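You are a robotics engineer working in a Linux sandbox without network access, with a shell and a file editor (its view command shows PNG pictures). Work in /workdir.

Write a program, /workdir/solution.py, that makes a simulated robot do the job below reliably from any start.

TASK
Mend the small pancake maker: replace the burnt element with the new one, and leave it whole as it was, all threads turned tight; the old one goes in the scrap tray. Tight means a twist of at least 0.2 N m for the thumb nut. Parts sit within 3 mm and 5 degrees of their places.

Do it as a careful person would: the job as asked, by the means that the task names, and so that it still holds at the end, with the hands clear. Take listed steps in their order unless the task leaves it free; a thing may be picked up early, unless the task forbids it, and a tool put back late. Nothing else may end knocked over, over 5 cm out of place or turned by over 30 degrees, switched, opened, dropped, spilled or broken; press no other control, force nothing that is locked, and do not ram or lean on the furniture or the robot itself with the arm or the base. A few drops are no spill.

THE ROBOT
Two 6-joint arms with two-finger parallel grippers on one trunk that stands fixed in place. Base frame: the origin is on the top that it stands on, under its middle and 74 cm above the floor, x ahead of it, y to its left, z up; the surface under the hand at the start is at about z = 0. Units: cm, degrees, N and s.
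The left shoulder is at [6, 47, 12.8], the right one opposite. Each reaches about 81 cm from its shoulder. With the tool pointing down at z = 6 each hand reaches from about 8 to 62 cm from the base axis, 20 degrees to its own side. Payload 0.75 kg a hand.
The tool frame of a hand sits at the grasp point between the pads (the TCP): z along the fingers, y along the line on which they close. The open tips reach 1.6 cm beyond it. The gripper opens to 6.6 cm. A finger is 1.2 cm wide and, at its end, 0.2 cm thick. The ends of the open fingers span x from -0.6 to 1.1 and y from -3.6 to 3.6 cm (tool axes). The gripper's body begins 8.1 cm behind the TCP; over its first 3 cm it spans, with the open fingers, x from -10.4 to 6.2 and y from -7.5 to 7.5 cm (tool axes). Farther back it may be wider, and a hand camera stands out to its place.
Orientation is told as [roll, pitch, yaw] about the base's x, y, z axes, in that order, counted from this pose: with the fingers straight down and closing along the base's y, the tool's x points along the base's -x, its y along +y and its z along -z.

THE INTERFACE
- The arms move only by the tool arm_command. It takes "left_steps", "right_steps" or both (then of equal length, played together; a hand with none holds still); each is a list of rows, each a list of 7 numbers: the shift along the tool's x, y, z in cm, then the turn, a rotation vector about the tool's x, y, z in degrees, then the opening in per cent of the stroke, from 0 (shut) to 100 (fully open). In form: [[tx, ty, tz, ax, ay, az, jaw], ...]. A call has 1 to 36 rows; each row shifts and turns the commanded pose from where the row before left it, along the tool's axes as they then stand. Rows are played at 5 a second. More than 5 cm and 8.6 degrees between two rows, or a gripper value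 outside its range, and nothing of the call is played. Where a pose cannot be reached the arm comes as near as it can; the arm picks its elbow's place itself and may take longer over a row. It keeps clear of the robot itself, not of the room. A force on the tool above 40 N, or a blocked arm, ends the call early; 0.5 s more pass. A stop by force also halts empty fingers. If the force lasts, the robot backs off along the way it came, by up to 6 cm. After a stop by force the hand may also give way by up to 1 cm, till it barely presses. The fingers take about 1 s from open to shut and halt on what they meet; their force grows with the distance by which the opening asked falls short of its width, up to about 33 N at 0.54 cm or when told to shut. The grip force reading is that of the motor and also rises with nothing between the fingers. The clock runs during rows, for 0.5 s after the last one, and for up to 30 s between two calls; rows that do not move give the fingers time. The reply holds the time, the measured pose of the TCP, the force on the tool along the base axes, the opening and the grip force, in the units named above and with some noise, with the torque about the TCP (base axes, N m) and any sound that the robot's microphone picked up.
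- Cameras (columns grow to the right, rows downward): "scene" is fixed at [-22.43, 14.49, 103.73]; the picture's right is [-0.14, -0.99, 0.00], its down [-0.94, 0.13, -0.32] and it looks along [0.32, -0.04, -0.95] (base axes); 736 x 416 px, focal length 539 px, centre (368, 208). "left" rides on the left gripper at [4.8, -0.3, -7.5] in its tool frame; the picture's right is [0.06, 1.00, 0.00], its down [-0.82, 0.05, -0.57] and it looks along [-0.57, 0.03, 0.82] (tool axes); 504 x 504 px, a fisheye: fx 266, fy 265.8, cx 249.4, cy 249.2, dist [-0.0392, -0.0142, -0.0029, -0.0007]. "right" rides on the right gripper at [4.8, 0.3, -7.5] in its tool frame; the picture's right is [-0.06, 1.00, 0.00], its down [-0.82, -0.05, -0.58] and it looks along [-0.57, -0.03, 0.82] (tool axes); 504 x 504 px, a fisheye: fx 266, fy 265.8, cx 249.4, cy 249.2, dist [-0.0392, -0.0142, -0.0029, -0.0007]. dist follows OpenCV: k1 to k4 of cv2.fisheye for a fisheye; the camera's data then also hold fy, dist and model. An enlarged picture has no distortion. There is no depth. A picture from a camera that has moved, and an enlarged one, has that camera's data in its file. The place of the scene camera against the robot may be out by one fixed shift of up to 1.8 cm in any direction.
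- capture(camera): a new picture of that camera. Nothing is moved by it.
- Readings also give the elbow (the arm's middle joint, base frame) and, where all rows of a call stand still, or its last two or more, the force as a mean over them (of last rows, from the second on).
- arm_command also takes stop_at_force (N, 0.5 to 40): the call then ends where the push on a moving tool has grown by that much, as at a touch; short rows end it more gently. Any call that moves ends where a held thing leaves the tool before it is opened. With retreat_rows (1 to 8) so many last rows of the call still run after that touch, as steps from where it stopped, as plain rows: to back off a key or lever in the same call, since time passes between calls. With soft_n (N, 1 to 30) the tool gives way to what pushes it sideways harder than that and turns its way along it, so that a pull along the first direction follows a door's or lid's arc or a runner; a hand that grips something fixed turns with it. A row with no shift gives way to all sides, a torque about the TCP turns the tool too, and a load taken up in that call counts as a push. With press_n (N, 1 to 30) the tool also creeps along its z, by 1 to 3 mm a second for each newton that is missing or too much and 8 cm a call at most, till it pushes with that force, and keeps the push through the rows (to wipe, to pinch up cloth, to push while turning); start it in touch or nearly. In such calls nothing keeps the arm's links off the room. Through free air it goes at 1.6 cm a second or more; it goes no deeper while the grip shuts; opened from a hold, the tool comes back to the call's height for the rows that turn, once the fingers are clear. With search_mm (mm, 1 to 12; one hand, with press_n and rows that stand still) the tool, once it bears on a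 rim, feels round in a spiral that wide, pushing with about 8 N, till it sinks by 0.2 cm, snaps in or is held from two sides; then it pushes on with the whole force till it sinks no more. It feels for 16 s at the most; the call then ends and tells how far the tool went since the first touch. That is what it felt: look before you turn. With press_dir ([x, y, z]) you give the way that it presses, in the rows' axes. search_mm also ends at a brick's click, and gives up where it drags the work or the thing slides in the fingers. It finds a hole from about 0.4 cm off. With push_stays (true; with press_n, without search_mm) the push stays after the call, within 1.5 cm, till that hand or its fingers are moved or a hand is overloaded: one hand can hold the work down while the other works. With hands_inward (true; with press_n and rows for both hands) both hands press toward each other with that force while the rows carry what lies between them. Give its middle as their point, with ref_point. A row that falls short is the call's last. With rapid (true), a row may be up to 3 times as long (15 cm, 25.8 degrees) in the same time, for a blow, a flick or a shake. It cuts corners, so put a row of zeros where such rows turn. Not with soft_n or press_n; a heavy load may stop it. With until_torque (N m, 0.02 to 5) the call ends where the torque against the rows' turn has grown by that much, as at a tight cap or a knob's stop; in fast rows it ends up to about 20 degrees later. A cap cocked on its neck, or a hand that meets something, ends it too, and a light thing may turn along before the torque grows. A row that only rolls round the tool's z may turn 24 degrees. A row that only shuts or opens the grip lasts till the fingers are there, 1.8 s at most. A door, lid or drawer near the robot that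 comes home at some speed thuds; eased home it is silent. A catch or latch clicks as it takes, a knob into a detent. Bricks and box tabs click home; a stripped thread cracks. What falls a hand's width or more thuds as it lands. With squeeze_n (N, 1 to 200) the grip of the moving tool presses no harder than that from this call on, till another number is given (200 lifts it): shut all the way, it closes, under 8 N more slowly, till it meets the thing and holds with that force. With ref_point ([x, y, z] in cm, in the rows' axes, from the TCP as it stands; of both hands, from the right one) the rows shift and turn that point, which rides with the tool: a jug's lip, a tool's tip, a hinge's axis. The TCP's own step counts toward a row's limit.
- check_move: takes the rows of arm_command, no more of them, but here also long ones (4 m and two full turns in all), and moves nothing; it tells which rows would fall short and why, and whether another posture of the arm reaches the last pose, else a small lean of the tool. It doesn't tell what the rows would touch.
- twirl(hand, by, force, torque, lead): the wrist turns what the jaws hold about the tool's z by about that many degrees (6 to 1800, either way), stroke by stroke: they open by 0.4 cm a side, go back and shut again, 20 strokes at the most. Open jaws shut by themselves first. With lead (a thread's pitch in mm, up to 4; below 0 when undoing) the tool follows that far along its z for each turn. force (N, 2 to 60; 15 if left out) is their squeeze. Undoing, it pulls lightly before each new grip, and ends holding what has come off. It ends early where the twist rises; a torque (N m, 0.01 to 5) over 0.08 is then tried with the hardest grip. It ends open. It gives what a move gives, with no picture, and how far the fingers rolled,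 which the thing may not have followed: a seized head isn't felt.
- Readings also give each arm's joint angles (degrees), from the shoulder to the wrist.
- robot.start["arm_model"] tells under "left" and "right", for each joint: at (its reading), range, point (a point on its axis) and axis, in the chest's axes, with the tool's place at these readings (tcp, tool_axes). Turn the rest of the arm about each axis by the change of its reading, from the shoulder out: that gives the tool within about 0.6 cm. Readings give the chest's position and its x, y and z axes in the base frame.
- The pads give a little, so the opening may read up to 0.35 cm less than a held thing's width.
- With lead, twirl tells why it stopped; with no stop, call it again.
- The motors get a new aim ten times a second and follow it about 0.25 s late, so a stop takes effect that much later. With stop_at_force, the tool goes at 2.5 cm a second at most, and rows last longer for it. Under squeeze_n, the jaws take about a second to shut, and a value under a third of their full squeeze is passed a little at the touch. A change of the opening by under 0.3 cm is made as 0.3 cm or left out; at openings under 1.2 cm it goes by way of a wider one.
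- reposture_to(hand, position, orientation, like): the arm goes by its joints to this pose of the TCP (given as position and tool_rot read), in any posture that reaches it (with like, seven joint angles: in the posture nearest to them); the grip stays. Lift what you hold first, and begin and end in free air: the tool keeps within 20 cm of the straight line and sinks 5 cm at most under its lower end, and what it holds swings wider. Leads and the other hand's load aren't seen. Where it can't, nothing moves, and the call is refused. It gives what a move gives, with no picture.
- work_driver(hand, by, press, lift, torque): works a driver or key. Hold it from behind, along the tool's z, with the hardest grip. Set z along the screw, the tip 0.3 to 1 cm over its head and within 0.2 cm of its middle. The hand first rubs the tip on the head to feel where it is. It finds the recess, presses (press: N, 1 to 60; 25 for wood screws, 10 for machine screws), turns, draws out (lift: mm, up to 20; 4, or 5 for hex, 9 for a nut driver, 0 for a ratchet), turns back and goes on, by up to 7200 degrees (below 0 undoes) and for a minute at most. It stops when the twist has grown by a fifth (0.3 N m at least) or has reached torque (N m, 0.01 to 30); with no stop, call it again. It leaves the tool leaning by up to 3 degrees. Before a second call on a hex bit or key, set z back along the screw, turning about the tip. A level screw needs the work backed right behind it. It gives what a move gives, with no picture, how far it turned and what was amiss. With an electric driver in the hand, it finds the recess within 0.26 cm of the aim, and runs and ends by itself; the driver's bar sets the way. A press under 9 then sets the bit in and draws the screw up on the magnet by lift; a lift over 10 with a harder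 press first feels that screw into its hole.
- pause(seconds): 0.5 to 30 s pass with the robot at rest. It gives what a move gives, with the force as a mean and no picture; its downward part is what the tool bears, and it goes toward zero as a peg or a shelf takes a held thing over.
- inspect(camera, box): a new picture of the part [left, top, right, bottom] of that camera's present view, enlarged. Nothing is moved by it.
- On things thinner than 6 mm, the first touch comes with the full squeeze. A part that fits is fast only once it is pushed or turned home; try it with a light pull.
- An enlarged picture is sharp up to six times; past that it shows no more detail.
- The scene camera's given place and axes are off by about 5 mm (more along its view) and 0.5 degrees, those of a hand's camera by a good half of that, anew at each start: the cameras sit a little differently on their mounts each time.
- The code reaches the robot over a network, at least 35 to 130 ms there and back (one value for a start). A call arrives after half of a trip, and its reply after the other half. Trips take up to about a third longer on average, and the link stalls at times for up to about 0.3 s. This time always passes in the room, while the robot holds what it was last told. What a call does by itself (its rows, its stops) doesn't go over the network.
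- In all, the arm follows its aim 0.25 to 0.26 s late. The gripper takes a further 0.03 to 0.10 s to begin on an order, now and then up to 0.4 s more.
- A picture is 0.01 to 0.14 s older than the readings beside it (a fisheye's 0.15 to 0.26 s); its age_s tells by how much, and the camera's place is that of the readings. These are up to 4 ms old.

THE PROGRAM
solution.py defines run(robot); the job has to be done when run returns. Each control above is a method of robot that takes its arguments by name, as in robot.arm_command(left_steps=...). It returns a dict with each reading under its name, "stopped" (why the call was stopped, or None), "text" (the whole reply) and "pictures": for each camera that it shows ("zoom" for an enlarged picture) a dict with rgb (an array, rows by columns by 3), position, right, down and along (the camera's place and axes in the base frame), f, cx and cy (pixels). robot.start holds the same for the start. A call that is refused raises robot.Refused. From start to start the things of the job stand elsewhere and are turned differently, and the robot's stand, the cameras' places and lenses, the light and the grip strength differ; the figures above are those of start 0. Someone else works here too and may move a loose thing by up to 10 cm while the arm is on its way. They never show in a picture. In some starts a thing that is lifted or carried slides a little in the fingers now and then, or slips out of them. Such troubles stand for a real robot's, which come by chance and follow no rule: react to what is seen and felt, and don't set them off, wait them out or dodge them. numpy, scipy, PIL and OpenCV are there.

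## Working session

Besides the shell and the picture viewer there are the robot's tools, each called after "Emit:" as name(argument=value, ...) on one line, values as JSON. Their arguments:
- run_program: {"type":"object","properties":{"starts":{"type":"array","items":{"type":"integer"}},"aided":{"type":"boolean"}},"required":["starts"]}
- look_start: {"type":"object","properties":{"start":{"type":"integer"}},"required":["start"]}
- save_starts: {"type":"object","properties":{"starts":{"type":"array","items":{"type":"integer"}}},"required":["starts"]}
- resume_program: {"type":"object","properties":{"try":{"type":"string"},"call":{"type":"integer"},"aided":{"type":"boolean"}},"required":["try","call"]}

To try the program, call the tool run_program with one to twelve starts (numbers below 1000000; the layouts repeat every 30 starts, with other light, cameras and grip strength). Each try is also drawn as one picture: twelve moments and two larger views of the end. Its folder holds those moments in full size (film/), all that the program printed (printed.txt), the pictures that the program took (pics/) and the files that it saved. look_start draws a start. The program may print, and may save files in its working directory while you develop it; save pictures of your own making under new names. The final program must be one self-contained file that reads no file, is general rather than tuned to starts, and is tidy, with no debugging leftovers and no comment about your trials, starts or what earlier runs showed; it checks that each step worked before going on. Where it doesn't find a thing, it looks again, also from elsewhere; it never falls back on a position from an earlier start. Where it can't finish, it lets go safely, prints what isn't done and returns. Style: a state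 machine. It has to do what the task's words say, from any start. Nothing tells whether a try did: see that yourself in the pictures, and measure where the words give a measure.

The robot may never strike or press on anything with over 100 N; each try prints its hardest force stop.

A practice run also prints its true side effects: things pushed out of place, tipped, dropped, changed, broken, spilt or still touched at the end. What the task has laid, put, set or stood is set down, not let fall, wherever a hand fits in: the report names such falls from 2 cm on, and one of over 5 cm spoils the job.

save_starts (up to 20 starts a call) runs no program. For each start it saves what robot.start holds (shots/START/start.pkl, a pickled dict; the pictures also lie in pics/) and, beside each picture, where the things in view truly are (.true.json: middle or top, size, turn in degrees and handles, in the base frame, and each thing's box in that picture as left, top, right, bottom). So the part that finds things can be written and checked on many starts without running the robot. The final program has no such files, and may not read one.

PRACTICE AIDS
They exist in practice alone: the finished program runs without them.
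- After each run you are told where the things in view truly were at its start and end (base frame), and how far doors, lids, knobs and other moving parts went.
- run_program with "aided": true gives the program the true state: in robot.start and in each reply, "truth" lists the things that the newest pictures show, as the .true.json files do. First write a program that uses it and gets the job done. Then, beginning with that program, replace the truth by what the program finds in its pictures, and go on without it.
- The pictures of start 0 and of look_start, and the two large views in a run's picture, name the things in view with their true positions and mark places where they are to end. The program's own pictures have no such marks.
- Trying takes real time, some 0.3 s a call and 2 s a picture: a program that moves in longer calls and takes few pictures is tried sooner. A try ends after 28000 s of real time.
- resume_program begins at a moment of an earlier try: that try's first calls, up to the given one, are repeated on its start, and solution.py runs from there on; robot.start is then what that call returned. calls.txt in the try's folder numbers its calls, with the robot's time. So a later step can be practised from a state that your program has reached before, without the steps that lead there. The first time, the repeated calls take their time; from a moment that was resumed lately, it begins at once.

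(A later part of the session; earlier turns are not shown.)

```bash
cd /workdir; nproc; sed -n '/== take_plate_off/,$p' runs/047_start103/log.txt | grep -v TRUE | cut -c1-150 | head -120
```

```text
2
== take_plate_off at call 60 t 125
   (63) fit PLATE: [25.83 11.21  0.04 -0.43  0.04 -1.05] mid [25.83 11.25  4.52] share 0.92 n 115
   (63) fit PLATE: [25.85 11.24  0.02 -0.06 -0.02 -0.99] mid [25.84 11.25  4.5 ] share 0.93 n 115
      67 left [28.54 25.72  5.38 -8.38  7.81 -1.33] F [0.7 0.6 5.5] M [ 0.03  0.12 -0.01] o 3.6
   (69) fit PLATE: [25.95 11.16  0.07 -0.    0.01 -0.26] mid [25.95 11.16  4.55] share 0.98 n 103
grip [ 2.54 14.55  5.34 -8.49  7.75 -0.5 ]
   (72) fit PLATE_HELD: [25.84 11.56  2.19  1.58 -1.43 -0.2 ] mid [27.78 25.83  6.83] share 0.91 n 83
grip [  2.56  14.6    5.28 -11.92   9.97  -1.15] 2.58
   (75) fit PLATE_HELD: [25.82 11.64  3.59  0.21  0.03 -0.3 ] mid [27.9  26.01  7.84] share 0.90 n 83
grip [  2.57  14.6    5.27 -12.05  10.07  -1.18] 2.58
   (79) fit PLATE_HELD: [ 12.83  24.91  -1.51  -1.92  -1.96 -60.22] mid [26.28 30.5   2.62] share 0.83 n 80
      82 left [ 26.73  30.26   2.17  -1.42  14.2  -60.43] F [ 3.4 -2.9 -0.1] M [ 0.26 -0.23  0.05] o 2.5
== scrap_old at call 84 t 155
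plans [(np.float64(12.5), 'left', array([ 9.65,  2.  , -1.36,  0.  , 22.  ,  0.  ])), (np.float64(122.5), 'right', array([ 37.51, -16.29,  -0.96, -34.
   (86) fit OLD: [26.04 11.5   0.01  0.31  0.73 -0.06] mid [26.08 11.48  3.61] share 0.85 n 218
   (88) fit OLD: [26.03 11.49  0.02  0.43  0.78 -0.04] mid [26.08 11.47  3.62] share 0.85 n 412
   [91 167.7] arm_command 9 {} l:[26.55, 10.78, 7.59] F[0.1, -0.5, -3.7] M[-0.1, -0.06, -0.03] o4.1  ['heard: pop']
   (92) fit OLD: [26.05 11.57  3.02  0.52  0.65 -0.17] mid [26.09 11.54  6.62] share 0.92 n 167
   (94) fit OLD: [ 9.81  1.94 -0.26 -0.14 21.66  0.12] mid [11.14  1.95  3.09] share 0.93 n 170
== scrap_old at call 97 t 175
plans [(np.float64(12.0), 'left', array([ 9.65,  2.  , -1.36,  0.  , 22.  ,  0.  ])), (np.float64(0.0), 'right', array([ 37.51, -16.29,  -0.96, -34.28
   (100) fit OLD: [ 9.35  1.81 -1.62 -0.5  22.32 -0.15] mid [10.71  1.84  1.71] share 0.95 n 244
   (103) fit OLD: [ 9.36  1.8  -1.62 -0.43 22.34 -0.13] mid [10.73  1.83  1.71] share 0.94 n 459
   (110) fit OLD: [ 9.31  1.74  0.99 -1.02 22.34 -0.33] mid [10.68  1.8   4.32] share 0.93 n 170
   (112) fit OLD: [ 37.44 -16.16   0.08 -33.69  -1.53 176.32] mid [ 36.11 -16.21   3.43] share 0.80 n 146
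== fit_new at call 115 t 205
plans [(np.float64(242.0), 'left', array([26.17, 11.32,  0.  ,  0.  ,  0.  , -0.37])), (np.float64(35.6), 'right', array([ 9.65,  2.  , -1.36,  0.  , 
   (117) fit NEW: [  6.66 -12.89  -1.07  -0.09   1.32   0.28] mid [  6.75 -12.88   2.53] share 0.92 n 233
   (120) fit NEW: [  6.72 -12.89  -1.06  -0.28   0.88   0.26] mid [  6.77 -12.87   2.54] share 0.91 n 435
   (125) fit NEW: [  6.72 -12.89   1.88  -0.13   0.57   0.36] mid [  6.75 -12.89   5.48] share 0.77 n 134
   (127) fit NEW: [ 9.48  1.89 -0.81 -0.02 23.59 -0.36] mid [10.92  1.89  2.49] share 0.81 n 150
== fit_new at call 130 t 231
plans [(np.float64(0.5), 'left', array([26.17, 11.32,  0.  ,  0.  ,  0.  , -0.37])), (np.float64(12.5), 'right', array([ 9.65,  2.  , -1.36,  0.  , 22
   (133) fit NEW: [ 9.7   2.02 -1.27 -1.47 23.03  0.4 ] mid [11.11  2.12  2.04] share 0.91 n 226
   (138) fit NEW: [ 9.72  2.06 -1.28 -1.29 22.55  0.54] mid [11.1   2.14  2.04] share 0.92 n 432
   (145) fit NEW: [ 9.73  2.19  1.51  0.65 22.47  0.97] mid [11.1   2.16  4.84] share 0.81 n 149
== plug_in at call 145 t 254
   (147) fit BASE: [26.04 11.55  0.01  0.09  0.3  -0.  ] mid [26.07 11.54  4.49] share 0.81 n 198
   (147) fit NEW_INSIDE: [25.83 11.33  3.06 -0.8   2.13 -0.08] mid [25.97 11.38  6.66] share 0.75 n 137
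rel [-0.23 -0.22  3.05 -0.89  1.84 -0.08]
   (149) fit BASE: [26.04 11.53  0.03  0.23  0.3  -0.03] mid [26.06 11.51  4.5 ] share 0.79 n 178
   (149) fit NEW_INSIDE: [26.03 11.54  2.36  0.08  1.09  0.19] mid [26.1  11.54  5.96] share 0.78 n 142
rel [-0.02  0.02  2.34 -0.14  0.78  0.22]
   (151) fit BASE: [26.05 11.55  0.03  0.16  0.44 -0.02] mid [26.08 11.54  4.51] share 0.71 n 132
   (151) fit NEW_INSIDE: [25.94 11.49  1.79  0.19 -0.03  0.26] mid [25.94 11.47  5.39] share 0.71 n 131
rel [-0.12 -0.06  1.76  0.02 -0.47  0.28]
down 1.0 [ 0.03  0.01  1.01  0.02  0.04 -0.1 ] [-0.3 -1.3  0.7]
down 0.6 [-0.03  0.    0.61  0.12  0.04 -0.08] [ 0.6 -1.6  1. ]
down 0.3 [-0.02 -0.09  0.29  0.02  0.04 -0.01] [-0.7 -0.3  5.3]
== press_home at call 157 t 270
   (159) fit BASE: [25.98 11.5   0.02 -0.05  0.32 -0.02] mid [26.   11.51  4.5 ] share 0.87 n 228
   (159) fit NEW_INSIDE: [25.97 11.45  0.26 -0.19 -0.38 -0.44] mid [25.94 11.46  3.86] share 0.75 n 178
proud 0.23658233196114942
      163 left [26.41 11.45  6.36 -0.04  0.39  0.12] F [-1.8  1.3 11.6] M [0.15 0.12 0.  ] o 1.95
      164 left [26.43 11.41  6.34 -0.33  0.17  0.12] F [-2.8  5.4 19.4] M [ 0.44  0.24 -0.02] o 2.05
      165 left [26.44 11.4   6.33 -0.43  0.17  0.11] F [-3.4  6.9 23.6] M [ 0.48  0.29 -0.02] o 2.08
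   [166 281.7] arm_command 4 {} l:[26.89, 10.68, 5.98] F[-4.6, 7.9, 25.7] M[0.55, 0.33, 0.01] o2.08  ['heard: snap']
      166 left [26.44 11.4   6.33 -0.43  0.17  0.11] F [-4.6  7.9 25.7] M [0.55 0.33 0.01] o 2.08
   (168) fit BASE: [26.   11.5   0.03  0.02  0.45  0.01] mid [26.04 11.49  4.51] share 0.82 n 179
   (168) fit NEW_INSIDE: [25.97 11.48  0.13 -0.19 -0.2  -0.47] mid [25.96 11.49  3.73] share 0.75 n 172
proud 0.10230705981310526
== put_plate_on at call 170 t 285
   (172) fit PLATE: [ 12.86  25.23  -3.29  -0.57  -0.77 -60.54] mid [12.83 25.3   1.19] share 0.93 n 151
   (172) fit PLATE: [ 12.83  25.3   -3.26  -0.04   0.01 -60.51] mid [12.83 25.3   1.22] share 0.94 n 178
      176 left [ 26.66  30.53   2.23  -3.09  11.41 -60.84] F [0.8 0.  7.3] M [0.1  0.01 0.02] o 3.58
   (178) fit PLATE: [ 12.86  25.43  -3.18  -0.03  -0.03 -60.28] mid [12.86 25.43  1.3 ] share 0.91 n 100
grip [ 2.51 14.57  5.37 -7.97  8.04 -0.34]
   (181) fit PLATE_HELD: [ 13.07  25.31  -0.44  -1.38  -3.63 -60.65] mid [26.43 30.83  4.04] share 0.96 n 91
grip [  2.53  14.63   5.29 -11.39  11.56   0.21] 2.55
   (184) fit PLATE_HELD: [ 13.05  25.41   3.53  -0.07   0.76 -60.99] mid [26.66 30.62  7.6 ] share 0.99 n 92
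grip [  2.52  14.63   5.35 -11.04  11.08   0.35] 2.55
   (189) fit BASE: [25.91 11.49 -0.08  0.64 -0.37 -0.25] mid [25.88 11.44  4.4 ] share 0.87 n 116
   (189) fit BASE: [25.76 11.32 -0.06 -0.12 -0.2  -0.19] mid [25.75 11.33  4.42] share 0.93 n 82
   (189) fit PLATE_HELD: [27.98 11.6   3.6  -0.6  -1.15  0.36] mid [29.8  26.06  7.68] share 0.94 n 187
rel [ 2.23  0.28  3.65 -0.48 -0.96  0.55] holes [2.05 0.32 3.56 2.25 0.32 3.74]
   (192) fit PLATE_HELD: [25.88 11.33  2.25 -0.13 -1.06 -0.08] mid [27.83 25.74  6.45] share 0.96 n 225
rel [ 0.13  0.01  2.31 -0.01 -0.86  0.11] holes [0.04 0.01 2.31 0.08 0.01 2.31]
   (195) fit PLATE_HELD: [25.64 11.35  1.73  0.02 -0.19 -0.24] mid [27.69 25.74  5.94] share 0.90 n 216
rel [-0.12  0.03  1.79  0.13  0.   -0.05] holes [-0.11  0.02  1.81 -0.12  0.02  1.76]
down 1.5 [-0.09  0.05  1.36  0.09  0.18 -0.  ] [ 0.7 -0.5 -2.4]
down 1.2 [-0.05  0.07  1.11  0.17  0.39  0.07] [-0.3  0.6 -2.4]
down 0.8 [ 0.09 -0.02  0.88 -0.01 -0.22 -0.09] [ 1.8 -0.1 -2.6]
   (200) fit PLATE_HELD: [25.84 11.33  0.79  0.08 -0.05 -0.11] mid [27.87 25.72  5.01] share 0.88 n 221
rel [0.08 0.   0.85 0.2  0.15 0.08] holes [ 0.08 -0.01  0.88  0.11 -0.01  0.81]
      202 left [28.42 25.87  5.43 -7.98 13.05  0.23] F [-3.8  3.9  1.7] M [ 0.36 -0.11  0.  ] o 2.5
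== set_nuts_on at call 205 t 324
   (207) fit NUT: [27.99 36.99  0.07  1.16  0.15  0.  ] mid [27.99 36.96  1.47] share 0.97 n 62
   (208) fit NUT: [32.13 -0.14  0.02 -0.09  0.03  0.  ] mid [32.13 -0.14  1.42] share 0.94 n 59
      211 left [28.01 37.03  2.99 -0.02  0.02 -0.03] F [-0.6 -0.2  2. ] M [0.06 0.11 0.02] o 4.0
      211 right [32.2  -0.2   2.67 -0.09 -0.22  0.34] F [-0.2  0.5  1.1] M [-0.03  0.01 -0.01] o 4.0
   (214) fit NUT: [27.98 21.98  6.53  0.65 -0.06  0.27] mid [27.97 21.96  7.93] share 0.97 n 33
   (214) fit LIDDED: [25.87 11.46  0.06  0.14  0.11 -0.31] mid [25.88 11.45  4.54] share 0.84 n 183
   (214) fit STUD: [25.89 21.88  4.99  0.14  0.11 -0.31] mid [25.9  21.87  5.49] share 0.62 n 18
   (215) fit NUT: [27.67  0.98  6.31 -0.24  0.79 -0.82] mid [27.69  0.99  7.71] share 0.94 n 32
   (215) fit LIDDED: [25.95 11.37 -0.01  0.02 -0.31 -0.27] mid [25.93 11.37  4.47] share 0.67 n 137
   (215) fit STUD: [25.87  1.05  4.88  0.01 -0.31 -0.27] mid [25.86  1.04  5.38] share 0.66 n 19
down 0.45 [ 0.02 -0.02  0.58] [0.01 0.1  0.82] [8.1, 4.4]
nudged [ 0.02 -0.03  0.58] [ 0.06 -0.01  0.57] [8.5, 8.7]
rolled [-0.07 -0.07  0.55] [ 0.04 -0.02  0.55] [7.1, 6.8]
== tighten_nuts at call 227 t 351
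   (229) fit LIDDED: [25.88 11.47  0.03 -0.04  0.32 -0.02] mid [25.9  11.47  4.51] share 0.88 n 229
   (229) fit NUT: [25.83 21.88  5.6  -0.06  0.35 -0.02] mid [25.84 21.88  7.  ] share 1.00 n 63
   (230) fit LIDDED: [25.91 11.38 -0.02  0.03 -0.25  0.04] mid [25.89 11.38  4.46] share 0.85 n 178
   (230) fit NUT: [25.87  1.05  5.57  0.03 -0.22  0.04] mid [25.86  1.05  6.97] share 0.98 n 62
nut heights {'left': np.float64(0.6701134501838117), 'right': np.float64(0.6899517564828859)} {'left': np.float64(101.57268093099073), 'right': np.flo
      234 left [ 25.81  21.85   8.41   0.01  -0.11 113.5 ] F [0.  0.8 1. ] M [ 0.1   0.01 -0.04] o 4.0
      234 right [ 25.86   1.     8.29   0.12  -0.27 113.58] F [0.8 0.  1.8] M [-0.11  0.02  0.01] o 4.0
      236 left [ 25.67  21.85   8.17   0.4    0.09 113.39] F [0.  0.9 1.4] M [ 0.01  0.   -0.02] o 4.0
      236 right [ 25.68   0.97   7.81   0.18   0.53 113.27] F [ 0.2 -0.4  1.1] M [-0.12 -0.02  0.02] o 3.98
      238 left [ 25.65  21.88   8.06   0.36   0.25 113.58] F [-0.7  0.8  0.6] M [-0.04  0.05  0.04] o 4.03
      238 right [ 25.66   1.     7.73   0.17   0.54 113.17] F [-1.2 -4.5 -0.4] M [ 0.09 -0.05 -0.03] o 4.0
      240 left [ 25.7   21.98   8.     0.67   0.07 113.39] F [-0.9  0.9 -0.4] M [-0.07 -0.02 -0.01] o 3.95
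      240 right [ 25.65   1.04   7.72   0.31   0.72 113.48] F [-0.7 -2.3 -0.6] M [ 0.06 -0.06  0.02] o 4.0
      242 left [ 25.75  21.99   7.98   0.93   0.06 113.59] F [ 0.  -0.4  0.1] M [ 0.08  0.08 -0.02] o 3.98
      242 right [ 25.71   1.13   7.9    0.35   0.57 113.29] F [-0.4  0.4  1.1] M [0.02 0.   0.04] o 4.0
      244 left [ 25.79  22.03   8.     0.98  -0.11 113.49] F [-0.5  0.6  0.5] M [ 0.03  0.03 -0.01] o 3.98
      244 right [ 25.87   1.09   8.04   0.15   0.69 113.31] F [-1.1 -0.9 -0.2] M [ 0.07  0.03 -0.03] o 4.0
      246 left [ 25.83  21.9    8.     0.84   0.12 113.39] F [-0.4  1.2  0.2] M [ 0.04  0.01 -0.02] o 3.98
      246 right [ 25.89   1.13   8.01   0.19   0.53 113.2 ] F [-0.6  1.4  0.2] M [-0.03  0.05  0.04] o 4.0
      248 left [ 25.9   21.84   8.02   0.77   0.01 113.69] F [-0.1  0.5  0. ] M [0.06 0.15 0.  ] o 3.98
```

```bash
cd /workdir; for s in 100 101 102; do echo "# $s"; sed -n '/== take_plate_off/,/== scrap_old/p' runs/047_start$s/log.txt | cut -c1-170 | head -24; done; ls runs/047_start102
```

```text
# 100
== take_plate_off at call 60 t 126
   (63) fit PLATE: [27.12 11.02  0.02 -0.35 -0.26 -0.05] mid [27.1  11.05  4.5 ] share 0.92 n 114
   (63) fit PLATE: [27.1  11.05  0.01 -0.07 -0.03 -0.01] mid [27.1  11.05  4.49] share 0.91 n 113
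      66 left [29.53 25.66  5.35 -8.08  7.78 -0.16] F [1.8 1.  3. ] M [ 0.02  0.1  -0.04] o 3.6
   (68) fit PLATE: [27.15 11.08 -0.02 -0.03 -0.02  0.55] mid [27.14 11.08  4.46] share 0.96 n 81
grip [ 2.52 14.54  5.33 -7.9   7.83 -0.45]
      TRUE well plate [26.7, 11.1, 5.5] yaw -89.0 tilt 6 
      TRUE small pancake maker [26.5, 11.1, 2.9] yaw -89.0 tilt 0 
   (71) fit PLATE_HELD: [27.21 11.73  1.02  7.21 -2.08  1.11] mid [28.75 25.52  7.05] share 0.99 n 87
grip [  2.55  14.7    5.08 -17.25  10.36  -1.78] 2.66
      TRUE well plate [26.6, 11.3, 6.2] yaw -89.0 tilt 8 
   (74) fit PLATE_HELD: [27.03 11.83  2.04  7.86 -0.89  1.22] mid [28.65 25.56  8.2 ] share 0.87 n 111
grip [  2.57  14.74   4.78 -25.7   11.64  -2.18] 2.81
      TRUE well plate [26.7, 12.0, 6.1] yaw -89.0 tilt 8 
   (77) fit PLATE_HELD: [26.43 12.33  2.75  4.95  5.19  0.12] mid [28.83 26.33  7.98] share 0.47 n 59 BAD
   (77) fit PLATE_HELD: [26.84 12.65  2.03  8.01  2.52  0.98] mid [28.83 26.36  8.11] share 0.86 n 118
grip [  2.59  14.65   4.62 -33.85   8.92  -3.91] 2.77
      TRUE well plate [26.6, 12.9, 6.0] yaw -89.0 tilt 8 
   [80 149.9] arm_command 16 {} l:[25.96, 31.68, 8.22] F[-2.6, 0.6, -0.3] M[-0.04, -0.08, 0.06] o0.0 stopped in row 8 (left hand): the held thing left the tool; the comma
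take_plate_off: a move was stopped: stopped in row 8 (left hand): the held thing left the tool; the commanded pose is now the measured one
== recover at call 80 t 150
      TRUE well plate [22.8, 16.2, 4.2] yaw -88.0 tilt 0 
      TRUE new element [11.5, -19.5, 1.3] yaw -117.0 tilt 20 
      TRUE thumb nut [30.4, 30.4, 1.1] yaw 21.0 tilt 0 
# 101
== take_plate_off at call 60 t 124
   (63) fit PLATE: [16.95 10.7  -0.02 -0.28 -0.46 -0.41] mid [16.92 10.72  4.46] share 0.90 n 122
   (63) fit PLATE: [16.92 10.72 -0.01 -0.07 -0.02 -0.39] mid [16.92 10.72  4.47] share 0.90 n 119
      68 left [19.49 25.28  5.39 -8.42  7.27 -0.89] F [1.1 0.  2.9] M [0.08 0.08 0.02] o 3.6
   (70) fit PLATE: [16.94 10.75 -0.05 -0.   -0.06  0.  ] mid [16.93 10.75  4.43] share 0.97 n 100
grip [ 2.51 14.54  5.38 -8.32  7.3  -0.48]
      TRUE well plate [16.7, 11.1, 5.7] yaw -88.0 tilt 7 
      TRUE small pancake maker [16.5, 11.1, 2.9] yaw -88.0 tilt 0 
   (73) fit PLATE_HELD: [17.14 11.37  1.19  7.2  -2.57  0.47] mid [18.8  25.14  7.25] share 0.92 n 86
grip [  2.54  14.72   5.13 -18.23   9.94  -1.6 ] 2.7
      TRUE well plate [17.0, 11.5, 6.2] yaw -88.0 tilt 8 
   (76) fit PLATE_HELD: [17.28 11.79  2.01  8.08 -1.01  0.71] mid [19.01 25.48  8.22] share 0.88 n 121
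grip [  2.56  14.77   4.82 -26.91  11.1   -1.99] 2.81
      TRUE well plate [17.1, 12.3, 6.1] yaw -88.0 tilt 8 
   (79) fit PLATE_HELD: [16.82 12.22  2.62  4.83  5.07  0.35] mid [19.15 26.24  7.83] share 0.60 n 95
grip [  2.55  14.71   4.88 -31.65   6.1   -3.44] 2.77
      TRUE well plate [16.9, 12.9, 6.0] yaw -87.0 tilt 8 
   [82 150.7] arm_command 21 {} l:[18.33, 29.69, 8.07] F[2.2, -0.7, -0.7] M[0.02, 0.09, -0.04] o0.0 stopped in row 8 (left hand): the held thing left the tool; the comman
take_plate_off: a move was stopped: stopped in row 8 (left hand): the held thing left the tool; the commanded pose is now the measured one
== recover at call 82 t 151
      TRUE well plate [15.7, 16.6, 5.0] yaw -86.0 tilt 4 
      TRUE new element [4.9, -22.9, 1.3] yaw -23.0 tilt 20 
      TRUE thumb nut [22.8, 24.0, 1.1] yaw -36.0 tilt 0 
      TRUE thumb nut [22.8, -0.1, 1.1] yaw -23.0 tilt 0 
# 102
== take_plate_off at call 56 t 121
   (59) fit PLATE: [31.01  5.58  0.01 -0.33 -0.46 -0.65] mid [30.97  5.61  4.49] share 0.90 n 123
   (59) fit PLATE: [30.98  5.6  -0.   -0.07 -0.02 -0.6 ] mid [30.97  5.61  4.48] share 0.91 n 125
      62 left [33.54 20.1   5.34 -7.97  7.74 -1.2 ] F [0.8 1.4 8.3] M [-0.08  0.18 -0.1 ] o 3.58
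   (64) fit PLATE: [30.97  5.56  0.01 -0.06 -0.07 -0.21] mid [30.96  5.56  4.49] share 0.97 n 91
grip [ 2.54 14.54  5.39 -7.94  7.81 -0.33]
      TRUE well plate [31.7, 6.1, 5.3] yaw -89.0 tilt 6 
      TRUE small pancake maker [31.5, 6.0, 2.9] yaw -89.0 tilt 0 
   (67) fit PLATE_HELD: [31.19  6.21  1.01  5.51 -4.05  0.77] mid [32.65 20.15  6.7 ] share 1.00 n 91
grip [  2.6   14.66   5.14 -15.45  12.63  -1.56] 2.64
      TRUE well plate [31.7, 6.0, 6.2] yaw -89.0 tilt 7 
   (70) fit PLATE_HELD: [30.83  6.28  2.03  7.47  0.33  0.72] mid [32.68 20.03  8.06] share 0.89 n 118
grip [  2.6   14.73   4.95 -22.93  12.39  -2.68] 2.76
      TRUE well plate [31.5, 6.4, 6.1] yaw -89.0 tilt 7 
   (73) fit PLATE_HELD: [30.66  6.54  2.05  7.13  0.77  1.05] mid [32.46 20.34  7.98] share 0.87 n 138
grip [  2.62  14.72   4.75 -30.25  11.85  -4.  ] 2.82
      TRUE well plate [31.5, 7.1, 6.3] yaw -88.0 tilt 7 
   [76 146.2] arm_command 18 {} l:[33.13, 24.43, 8.29] F[-1.2, -0.1, 0.3] M[0.05, -0.01, -0.03] o0.0 stopped in row 9 (left hand): the held thing left the tool; the comma
take_plate_off: a move was stopped: stopped in row 9 (left hand): the held thing left the tool; the commanded pose is now the measured one
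== recover at call 76 t 146
      TRUE well plate [28.2, 9.9, 4.2] yaw -92.0 tilt 0 
      TRUE new element [15.2, -21.9, 1.5] yaw 172.0 tilt 22 
      TRUE thumb nut [34.4, 30.9, 1.1] yaw 21.0 tilt 0 
      TRUE thumb nut [39.5, -9.3, 1.1] yaw 16.0 tilt 0 
calls.txt
ck_000_survey.pkl
ck_016_plan_places.pkl
ck_016_undo_nuts.pkl
ck_048_lift_nuts.pkl
ck_052_park_nuts.pkl
ck_056_take_plate_off.pkl
ck_056_undo_nuts.pkl
ck_076_recover.pkl
ck_081_take_plate_off.pkl
ck_105_scrap_old.pkl
ck_108_recover.pkl
ck_111_scrap_old.pkl
ck_129_scrap_old.pkl
ck_145_fit_new.pkl
ck_153_plug_in.pkl
ck_155_recover.pkl
ck_158_plug_in.pkl
ck_168_recover.pkl
film
film.png
fits
log.txt
map.png
moves.txt
pics
printed.txt
solution.py
```

```bash
cd /workdir; sed -n '/== take_plate_off at call 81/,$p' runs/047_start102/log.txt | cut -c1-165 | grep -v -E "TRUE (thumb|scrap|box|[a-z]+ [a-z]+ [a-z]+ \[)" | head -110
```

```text
== take_plate_off at call 81 t 152
   (83) fit PLATE: [27.54  9.58  0.07 -0.18 -0.8  -1.79] mid [27.48  9.59  4.55] share 0.99 n 175
   (83) fit PLATE: [27.48  9.59  0.05 -0.04 -0.03 -1.8 ] mid [27.48  9.59  4.53] share 0.98 n 174
      88 left [30.29 24.1   5.46 -7.92  7.79 -2.4 ] F [ 0.4 -0.7  1.5] M [0.02 0.06 0.  ] o 3.56
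   (90) fit PLATE: [27.36  9.66 -0.04 -0.06 -0.   -1.54] mid [27.36  9.66  4.44] share 0.97 n 94
grip [ 2.52 14.53  5.4  -7.61  7.89 -0.44]
      TRUE well plate [28.1, 10.1, 6.2] yaw -91.0 tilt 5 
   (93) fit PLATE_HELD: [27.64 10.01  1.91  2.25 -4.37 -1.21] mid [29.59 24.19  6.82] share 1.00 n 96
grip [  2.57  14.63   5.28 -12.08  12.78  -0.93] 2.58
      TRUE well plate [28.6, 10.4, 8.2] yaw -91.0 tilt 1 
   (96) fit PLATE_HELD: [27.87 10.    3.83 -0.51 -1.24 -1.15] mid [30.07 24.39  7.95] share 0.96 n 92
grip [  2.59  14.62   5.26 -11.84  13.61  -0.88] 2.58
      TRUE well plate [28.6, 10.3, 8.1] yaw -91.0 tilt 1 
   (100) fit PLATE_HELD: [ 17.34  18.36  -1.5   -3.23  -2.66 -58.45] mid [30.61 24.47  2.45] share 0.85 n 85
      TRUE well plate [18.2, 19.1, 3.2] yaw -149.0 tilt 14 
      TRUE well plate [17.9, 19.8, 3.4] yaw -152.0 tilt 15 
      103 left [ 31.04  24.04   2.92   1.9   18.47 -62.1 ] F [-0.1 -0.8 10.7] M [-0.03  0.17  0.06] o 2.36
== scrap_old at call 105 t 182
plans [(np.float64(12.5), 'left', array([ 9.65,  2.  , -1.36,  0.  , 22.  ,  0.  ])), (np.float64(1.0), 'right', array([ 42.19, -22.1 ,  -0.96, -34.22,   0.2 , 176.0
   (108) fit OLD: [32.34  5.69 -0.54  0.09 -4.25 -2.62] mid [32.07  5.69  3.05] share 0.18 n 40 BAD
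   (108) fit OLD: [ 32.78   4.15  -0.37 -23.93  -2.67  19.88] mid [32.36  5.55  2.92] share 0.23 n 48 BAD
   (108) search OLD: [ 29.83   9.1   -0.04   0.21   0.63 -15.86] mid [29.86  9.08  3.56] share 0.81 n 196
scrap_old: the burnt element is not where it was
== recover at call 108 t 189
      TRUE well plate [17.6, 19.9, 2.1] yaw -148.0 tilt 15 
      TRUE new element [15.2, -21.9, 1.5] yaw 172.0 tilt 22 
      TRUE card insert [14.8, -12.8, 1.4] yaw -94.0 tilt 0 
      TRUE leaflet [55.2, 21.1, 13.3] yaw -89.0 tilt 0 
      TRUE burnt element [30.5, 9.5, 2.9] yaw -106.0 tilt 0 
== scrap_old at call 111 t 193
plans [(np.float64(12.5), 'left', array([ 9.65,  2.  , -1.36,  0.  , 22.  ,  0.  ])), (np.float64(188.4), 'right', array([ 42.19, -22.1 ,  -0.96, -34.22,   0.2 , 176
   (114) fit OLD: [ 29.79   9.14  -0.12   0.35   0.36 -15.93] mid [29.8   9.12  3.48] share 0.85 n 184
   (119) fit OLD: [ 29.78   9.17  -0.11   0.33   0.53 -15.98] mid [29.81  9.15  3.49] share 0.84 n 354
   [123 213.6] arm_command 9 {} l:[30.33, 8.85, 7.42] F[0.6, -0.3, -4.0] M[-0.08, -0.09, -0.02] o4.12  ['heard: pop']
   (124) fit OLD: [ 29.77   9.28   2.54   0.3    0.02 -15.94] mid [29.76  9.26  6.14] share 0.94 n 178
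   (126) fit OLD: [ 9.7   1.91 -0.54  0.18 22.41 -0.13] mid [11.07  1.9   2.79] share 0.93 n 176
== scrap_old at call 129 t 221
plans [(np.float64(12.0), 'left', array([ 9.65,  2.  , -1.36,  0.  , 22.  ,  0.  ])), (np.float64(0.0), 'right', array([ 42.19, -22.1 ,  -0.96, -34.22,   0.2 , 176.0
   (132) fit OLD: [10.06  1.6  -1.4  -0.22 22.84 -0.03] mid [11.46  1.61  1.91] share 0.96 n 246
   (134) fit OLD: [10.05  1.6  -1.38 -0.15 22.85 -0.04] mid [11.45  1.6   1.93] share 0.95 n 461
   (139) fit OLD: [10.01  1.49  1.25 -0.9  22.79 -0.41] mid [11.41  1.54  4.57] share 0.93 n 160
   (142) fit OLD: [ 41.85 -21.69  -0.52 -36.13  -1.24 175.39] mid [ 40.43 -21.73   2.79] share 0.77 n 140
== fit_new at call 145 t 251
plans [(np.float64(2027.8), 'left', array([31.  ,  5.51,  0.  ,  0.  ,  0.  , -0.37])), (np.float64(28.0), 'right', array([31.  ,  5.51,  0.  ,  0.  ,  0.  , -0.37])
   (147) fit NEW: [ 14.3  -21.54  -1.82  18.92  15.62 -97.73] mid [ 14.07 -22.85   1.52] share 0.95 n 254
   (149) fit NEW: [ 14.32 -21.55  -1.81  18.97  15.25 -97.73] mid [ 14.07 -22.84   1.54] share 0.91 n 443
   (153) fit NEW: [ 14.11 -21.49   1.43  17.44  16.3  -97.3 ] mid [ 13.97 -22.78   4.79] share 0.80 n 165
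== plug_in at call 153 t 265
   (155) fit BASE: [31.08  5.58  0.03  0.02 -0.02 -0.35] mid [31.08  5.58  4.51] share 0.02 n 3 BAD
   (155) fit BASE: [ 29.52   9.26  -0.1    0.15   0.71 -15.68] mid [29.57  9.24  4.38] share 0.90 n 147
   (155) search BASE: [ 29.51   9.26  -0.1    0.25   0.46 -15.86] mid [29.54  9.23  4.38] share 0.80 n 159
plug_in: the maker has moved
== recover at call 155 t 270
      TRUE well plate [17.6, 19.9, 2.1] yaw -148.0 tilt 15 
      TRUE new element [31.6, 5.8, 4.7] yaw -90.0 tilt 4 
      TRUE card insert [14.8, -12.8, 1.4] yaw -94.0 tilt 0 
      TRUE leaflet [55.2, 21.1, 13.3] yaw -89.0 tilt 0 
      TRUE burnt element [42.5, -21.4, 1.9] yaw 90.0 tilt 22 
== plug_in at call 158 t 273
   (160) fit BASE: [ 29.63   9.45  -0.06   0.14   0.35 -15.62] mid [29.65  9.43  4.42] share 0.88 n 169
   (160) fit NEW_INSIDE: [ 28.39   7.88   2.32   0.24   3.96 -15.27] mid [28.63  7.83  5.91] share 0.80 n 150
rel [-0.79 -1.84  2.38 -0.4   3.58  0.34]
   (162) fit BASE: [ 29.61   9.41  -0.07   0.07   0.44 -15.63] mid [29.65  9.4   4.41] share 0.91 n 187
   (162) fit NEW_INSIDE: [ 28.8    7.87   0.97   0.04   1.08 -15.83] mid [28.87  7.86  4.57] share 0.78 n 145
rel [-0.37 -1.71  1.04 -0.12  0.62 -0.2 ]
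   (164) fit BASE: [ 29.6    9.41  -0.04   0.14   0.45 -15.64] mid [29.63  9.4   4.44] share 0.91 n 188
   (164) fit NEW_INSIDE: [ 28.81   7.79   0.96  -0.21   0.95 -15.63] mid [28.87  7.79  4.56] share 0.75 n 139
rel [-0.33 -1.78  1.   -0.41  0.45 -0.  ]
down 1.0 [-0.26 -0.63  1.2   0.08  0.22  0.14] [-1.  -3.1  1.2]
down 0.6 [-0.2  -0.32  1.19  0.91  0.16  0.43] [0.4 5.  4.8]
       ["right joints allow a turn about the tool's z of: [260.0, -80.0]", 'the right tool went since the first touch: [-0.04, -0.49, 0.01]']
plug_in: the pins do not go into the socket
== recover at call 168 t 301
END call 168 t 301.0 real 502
```

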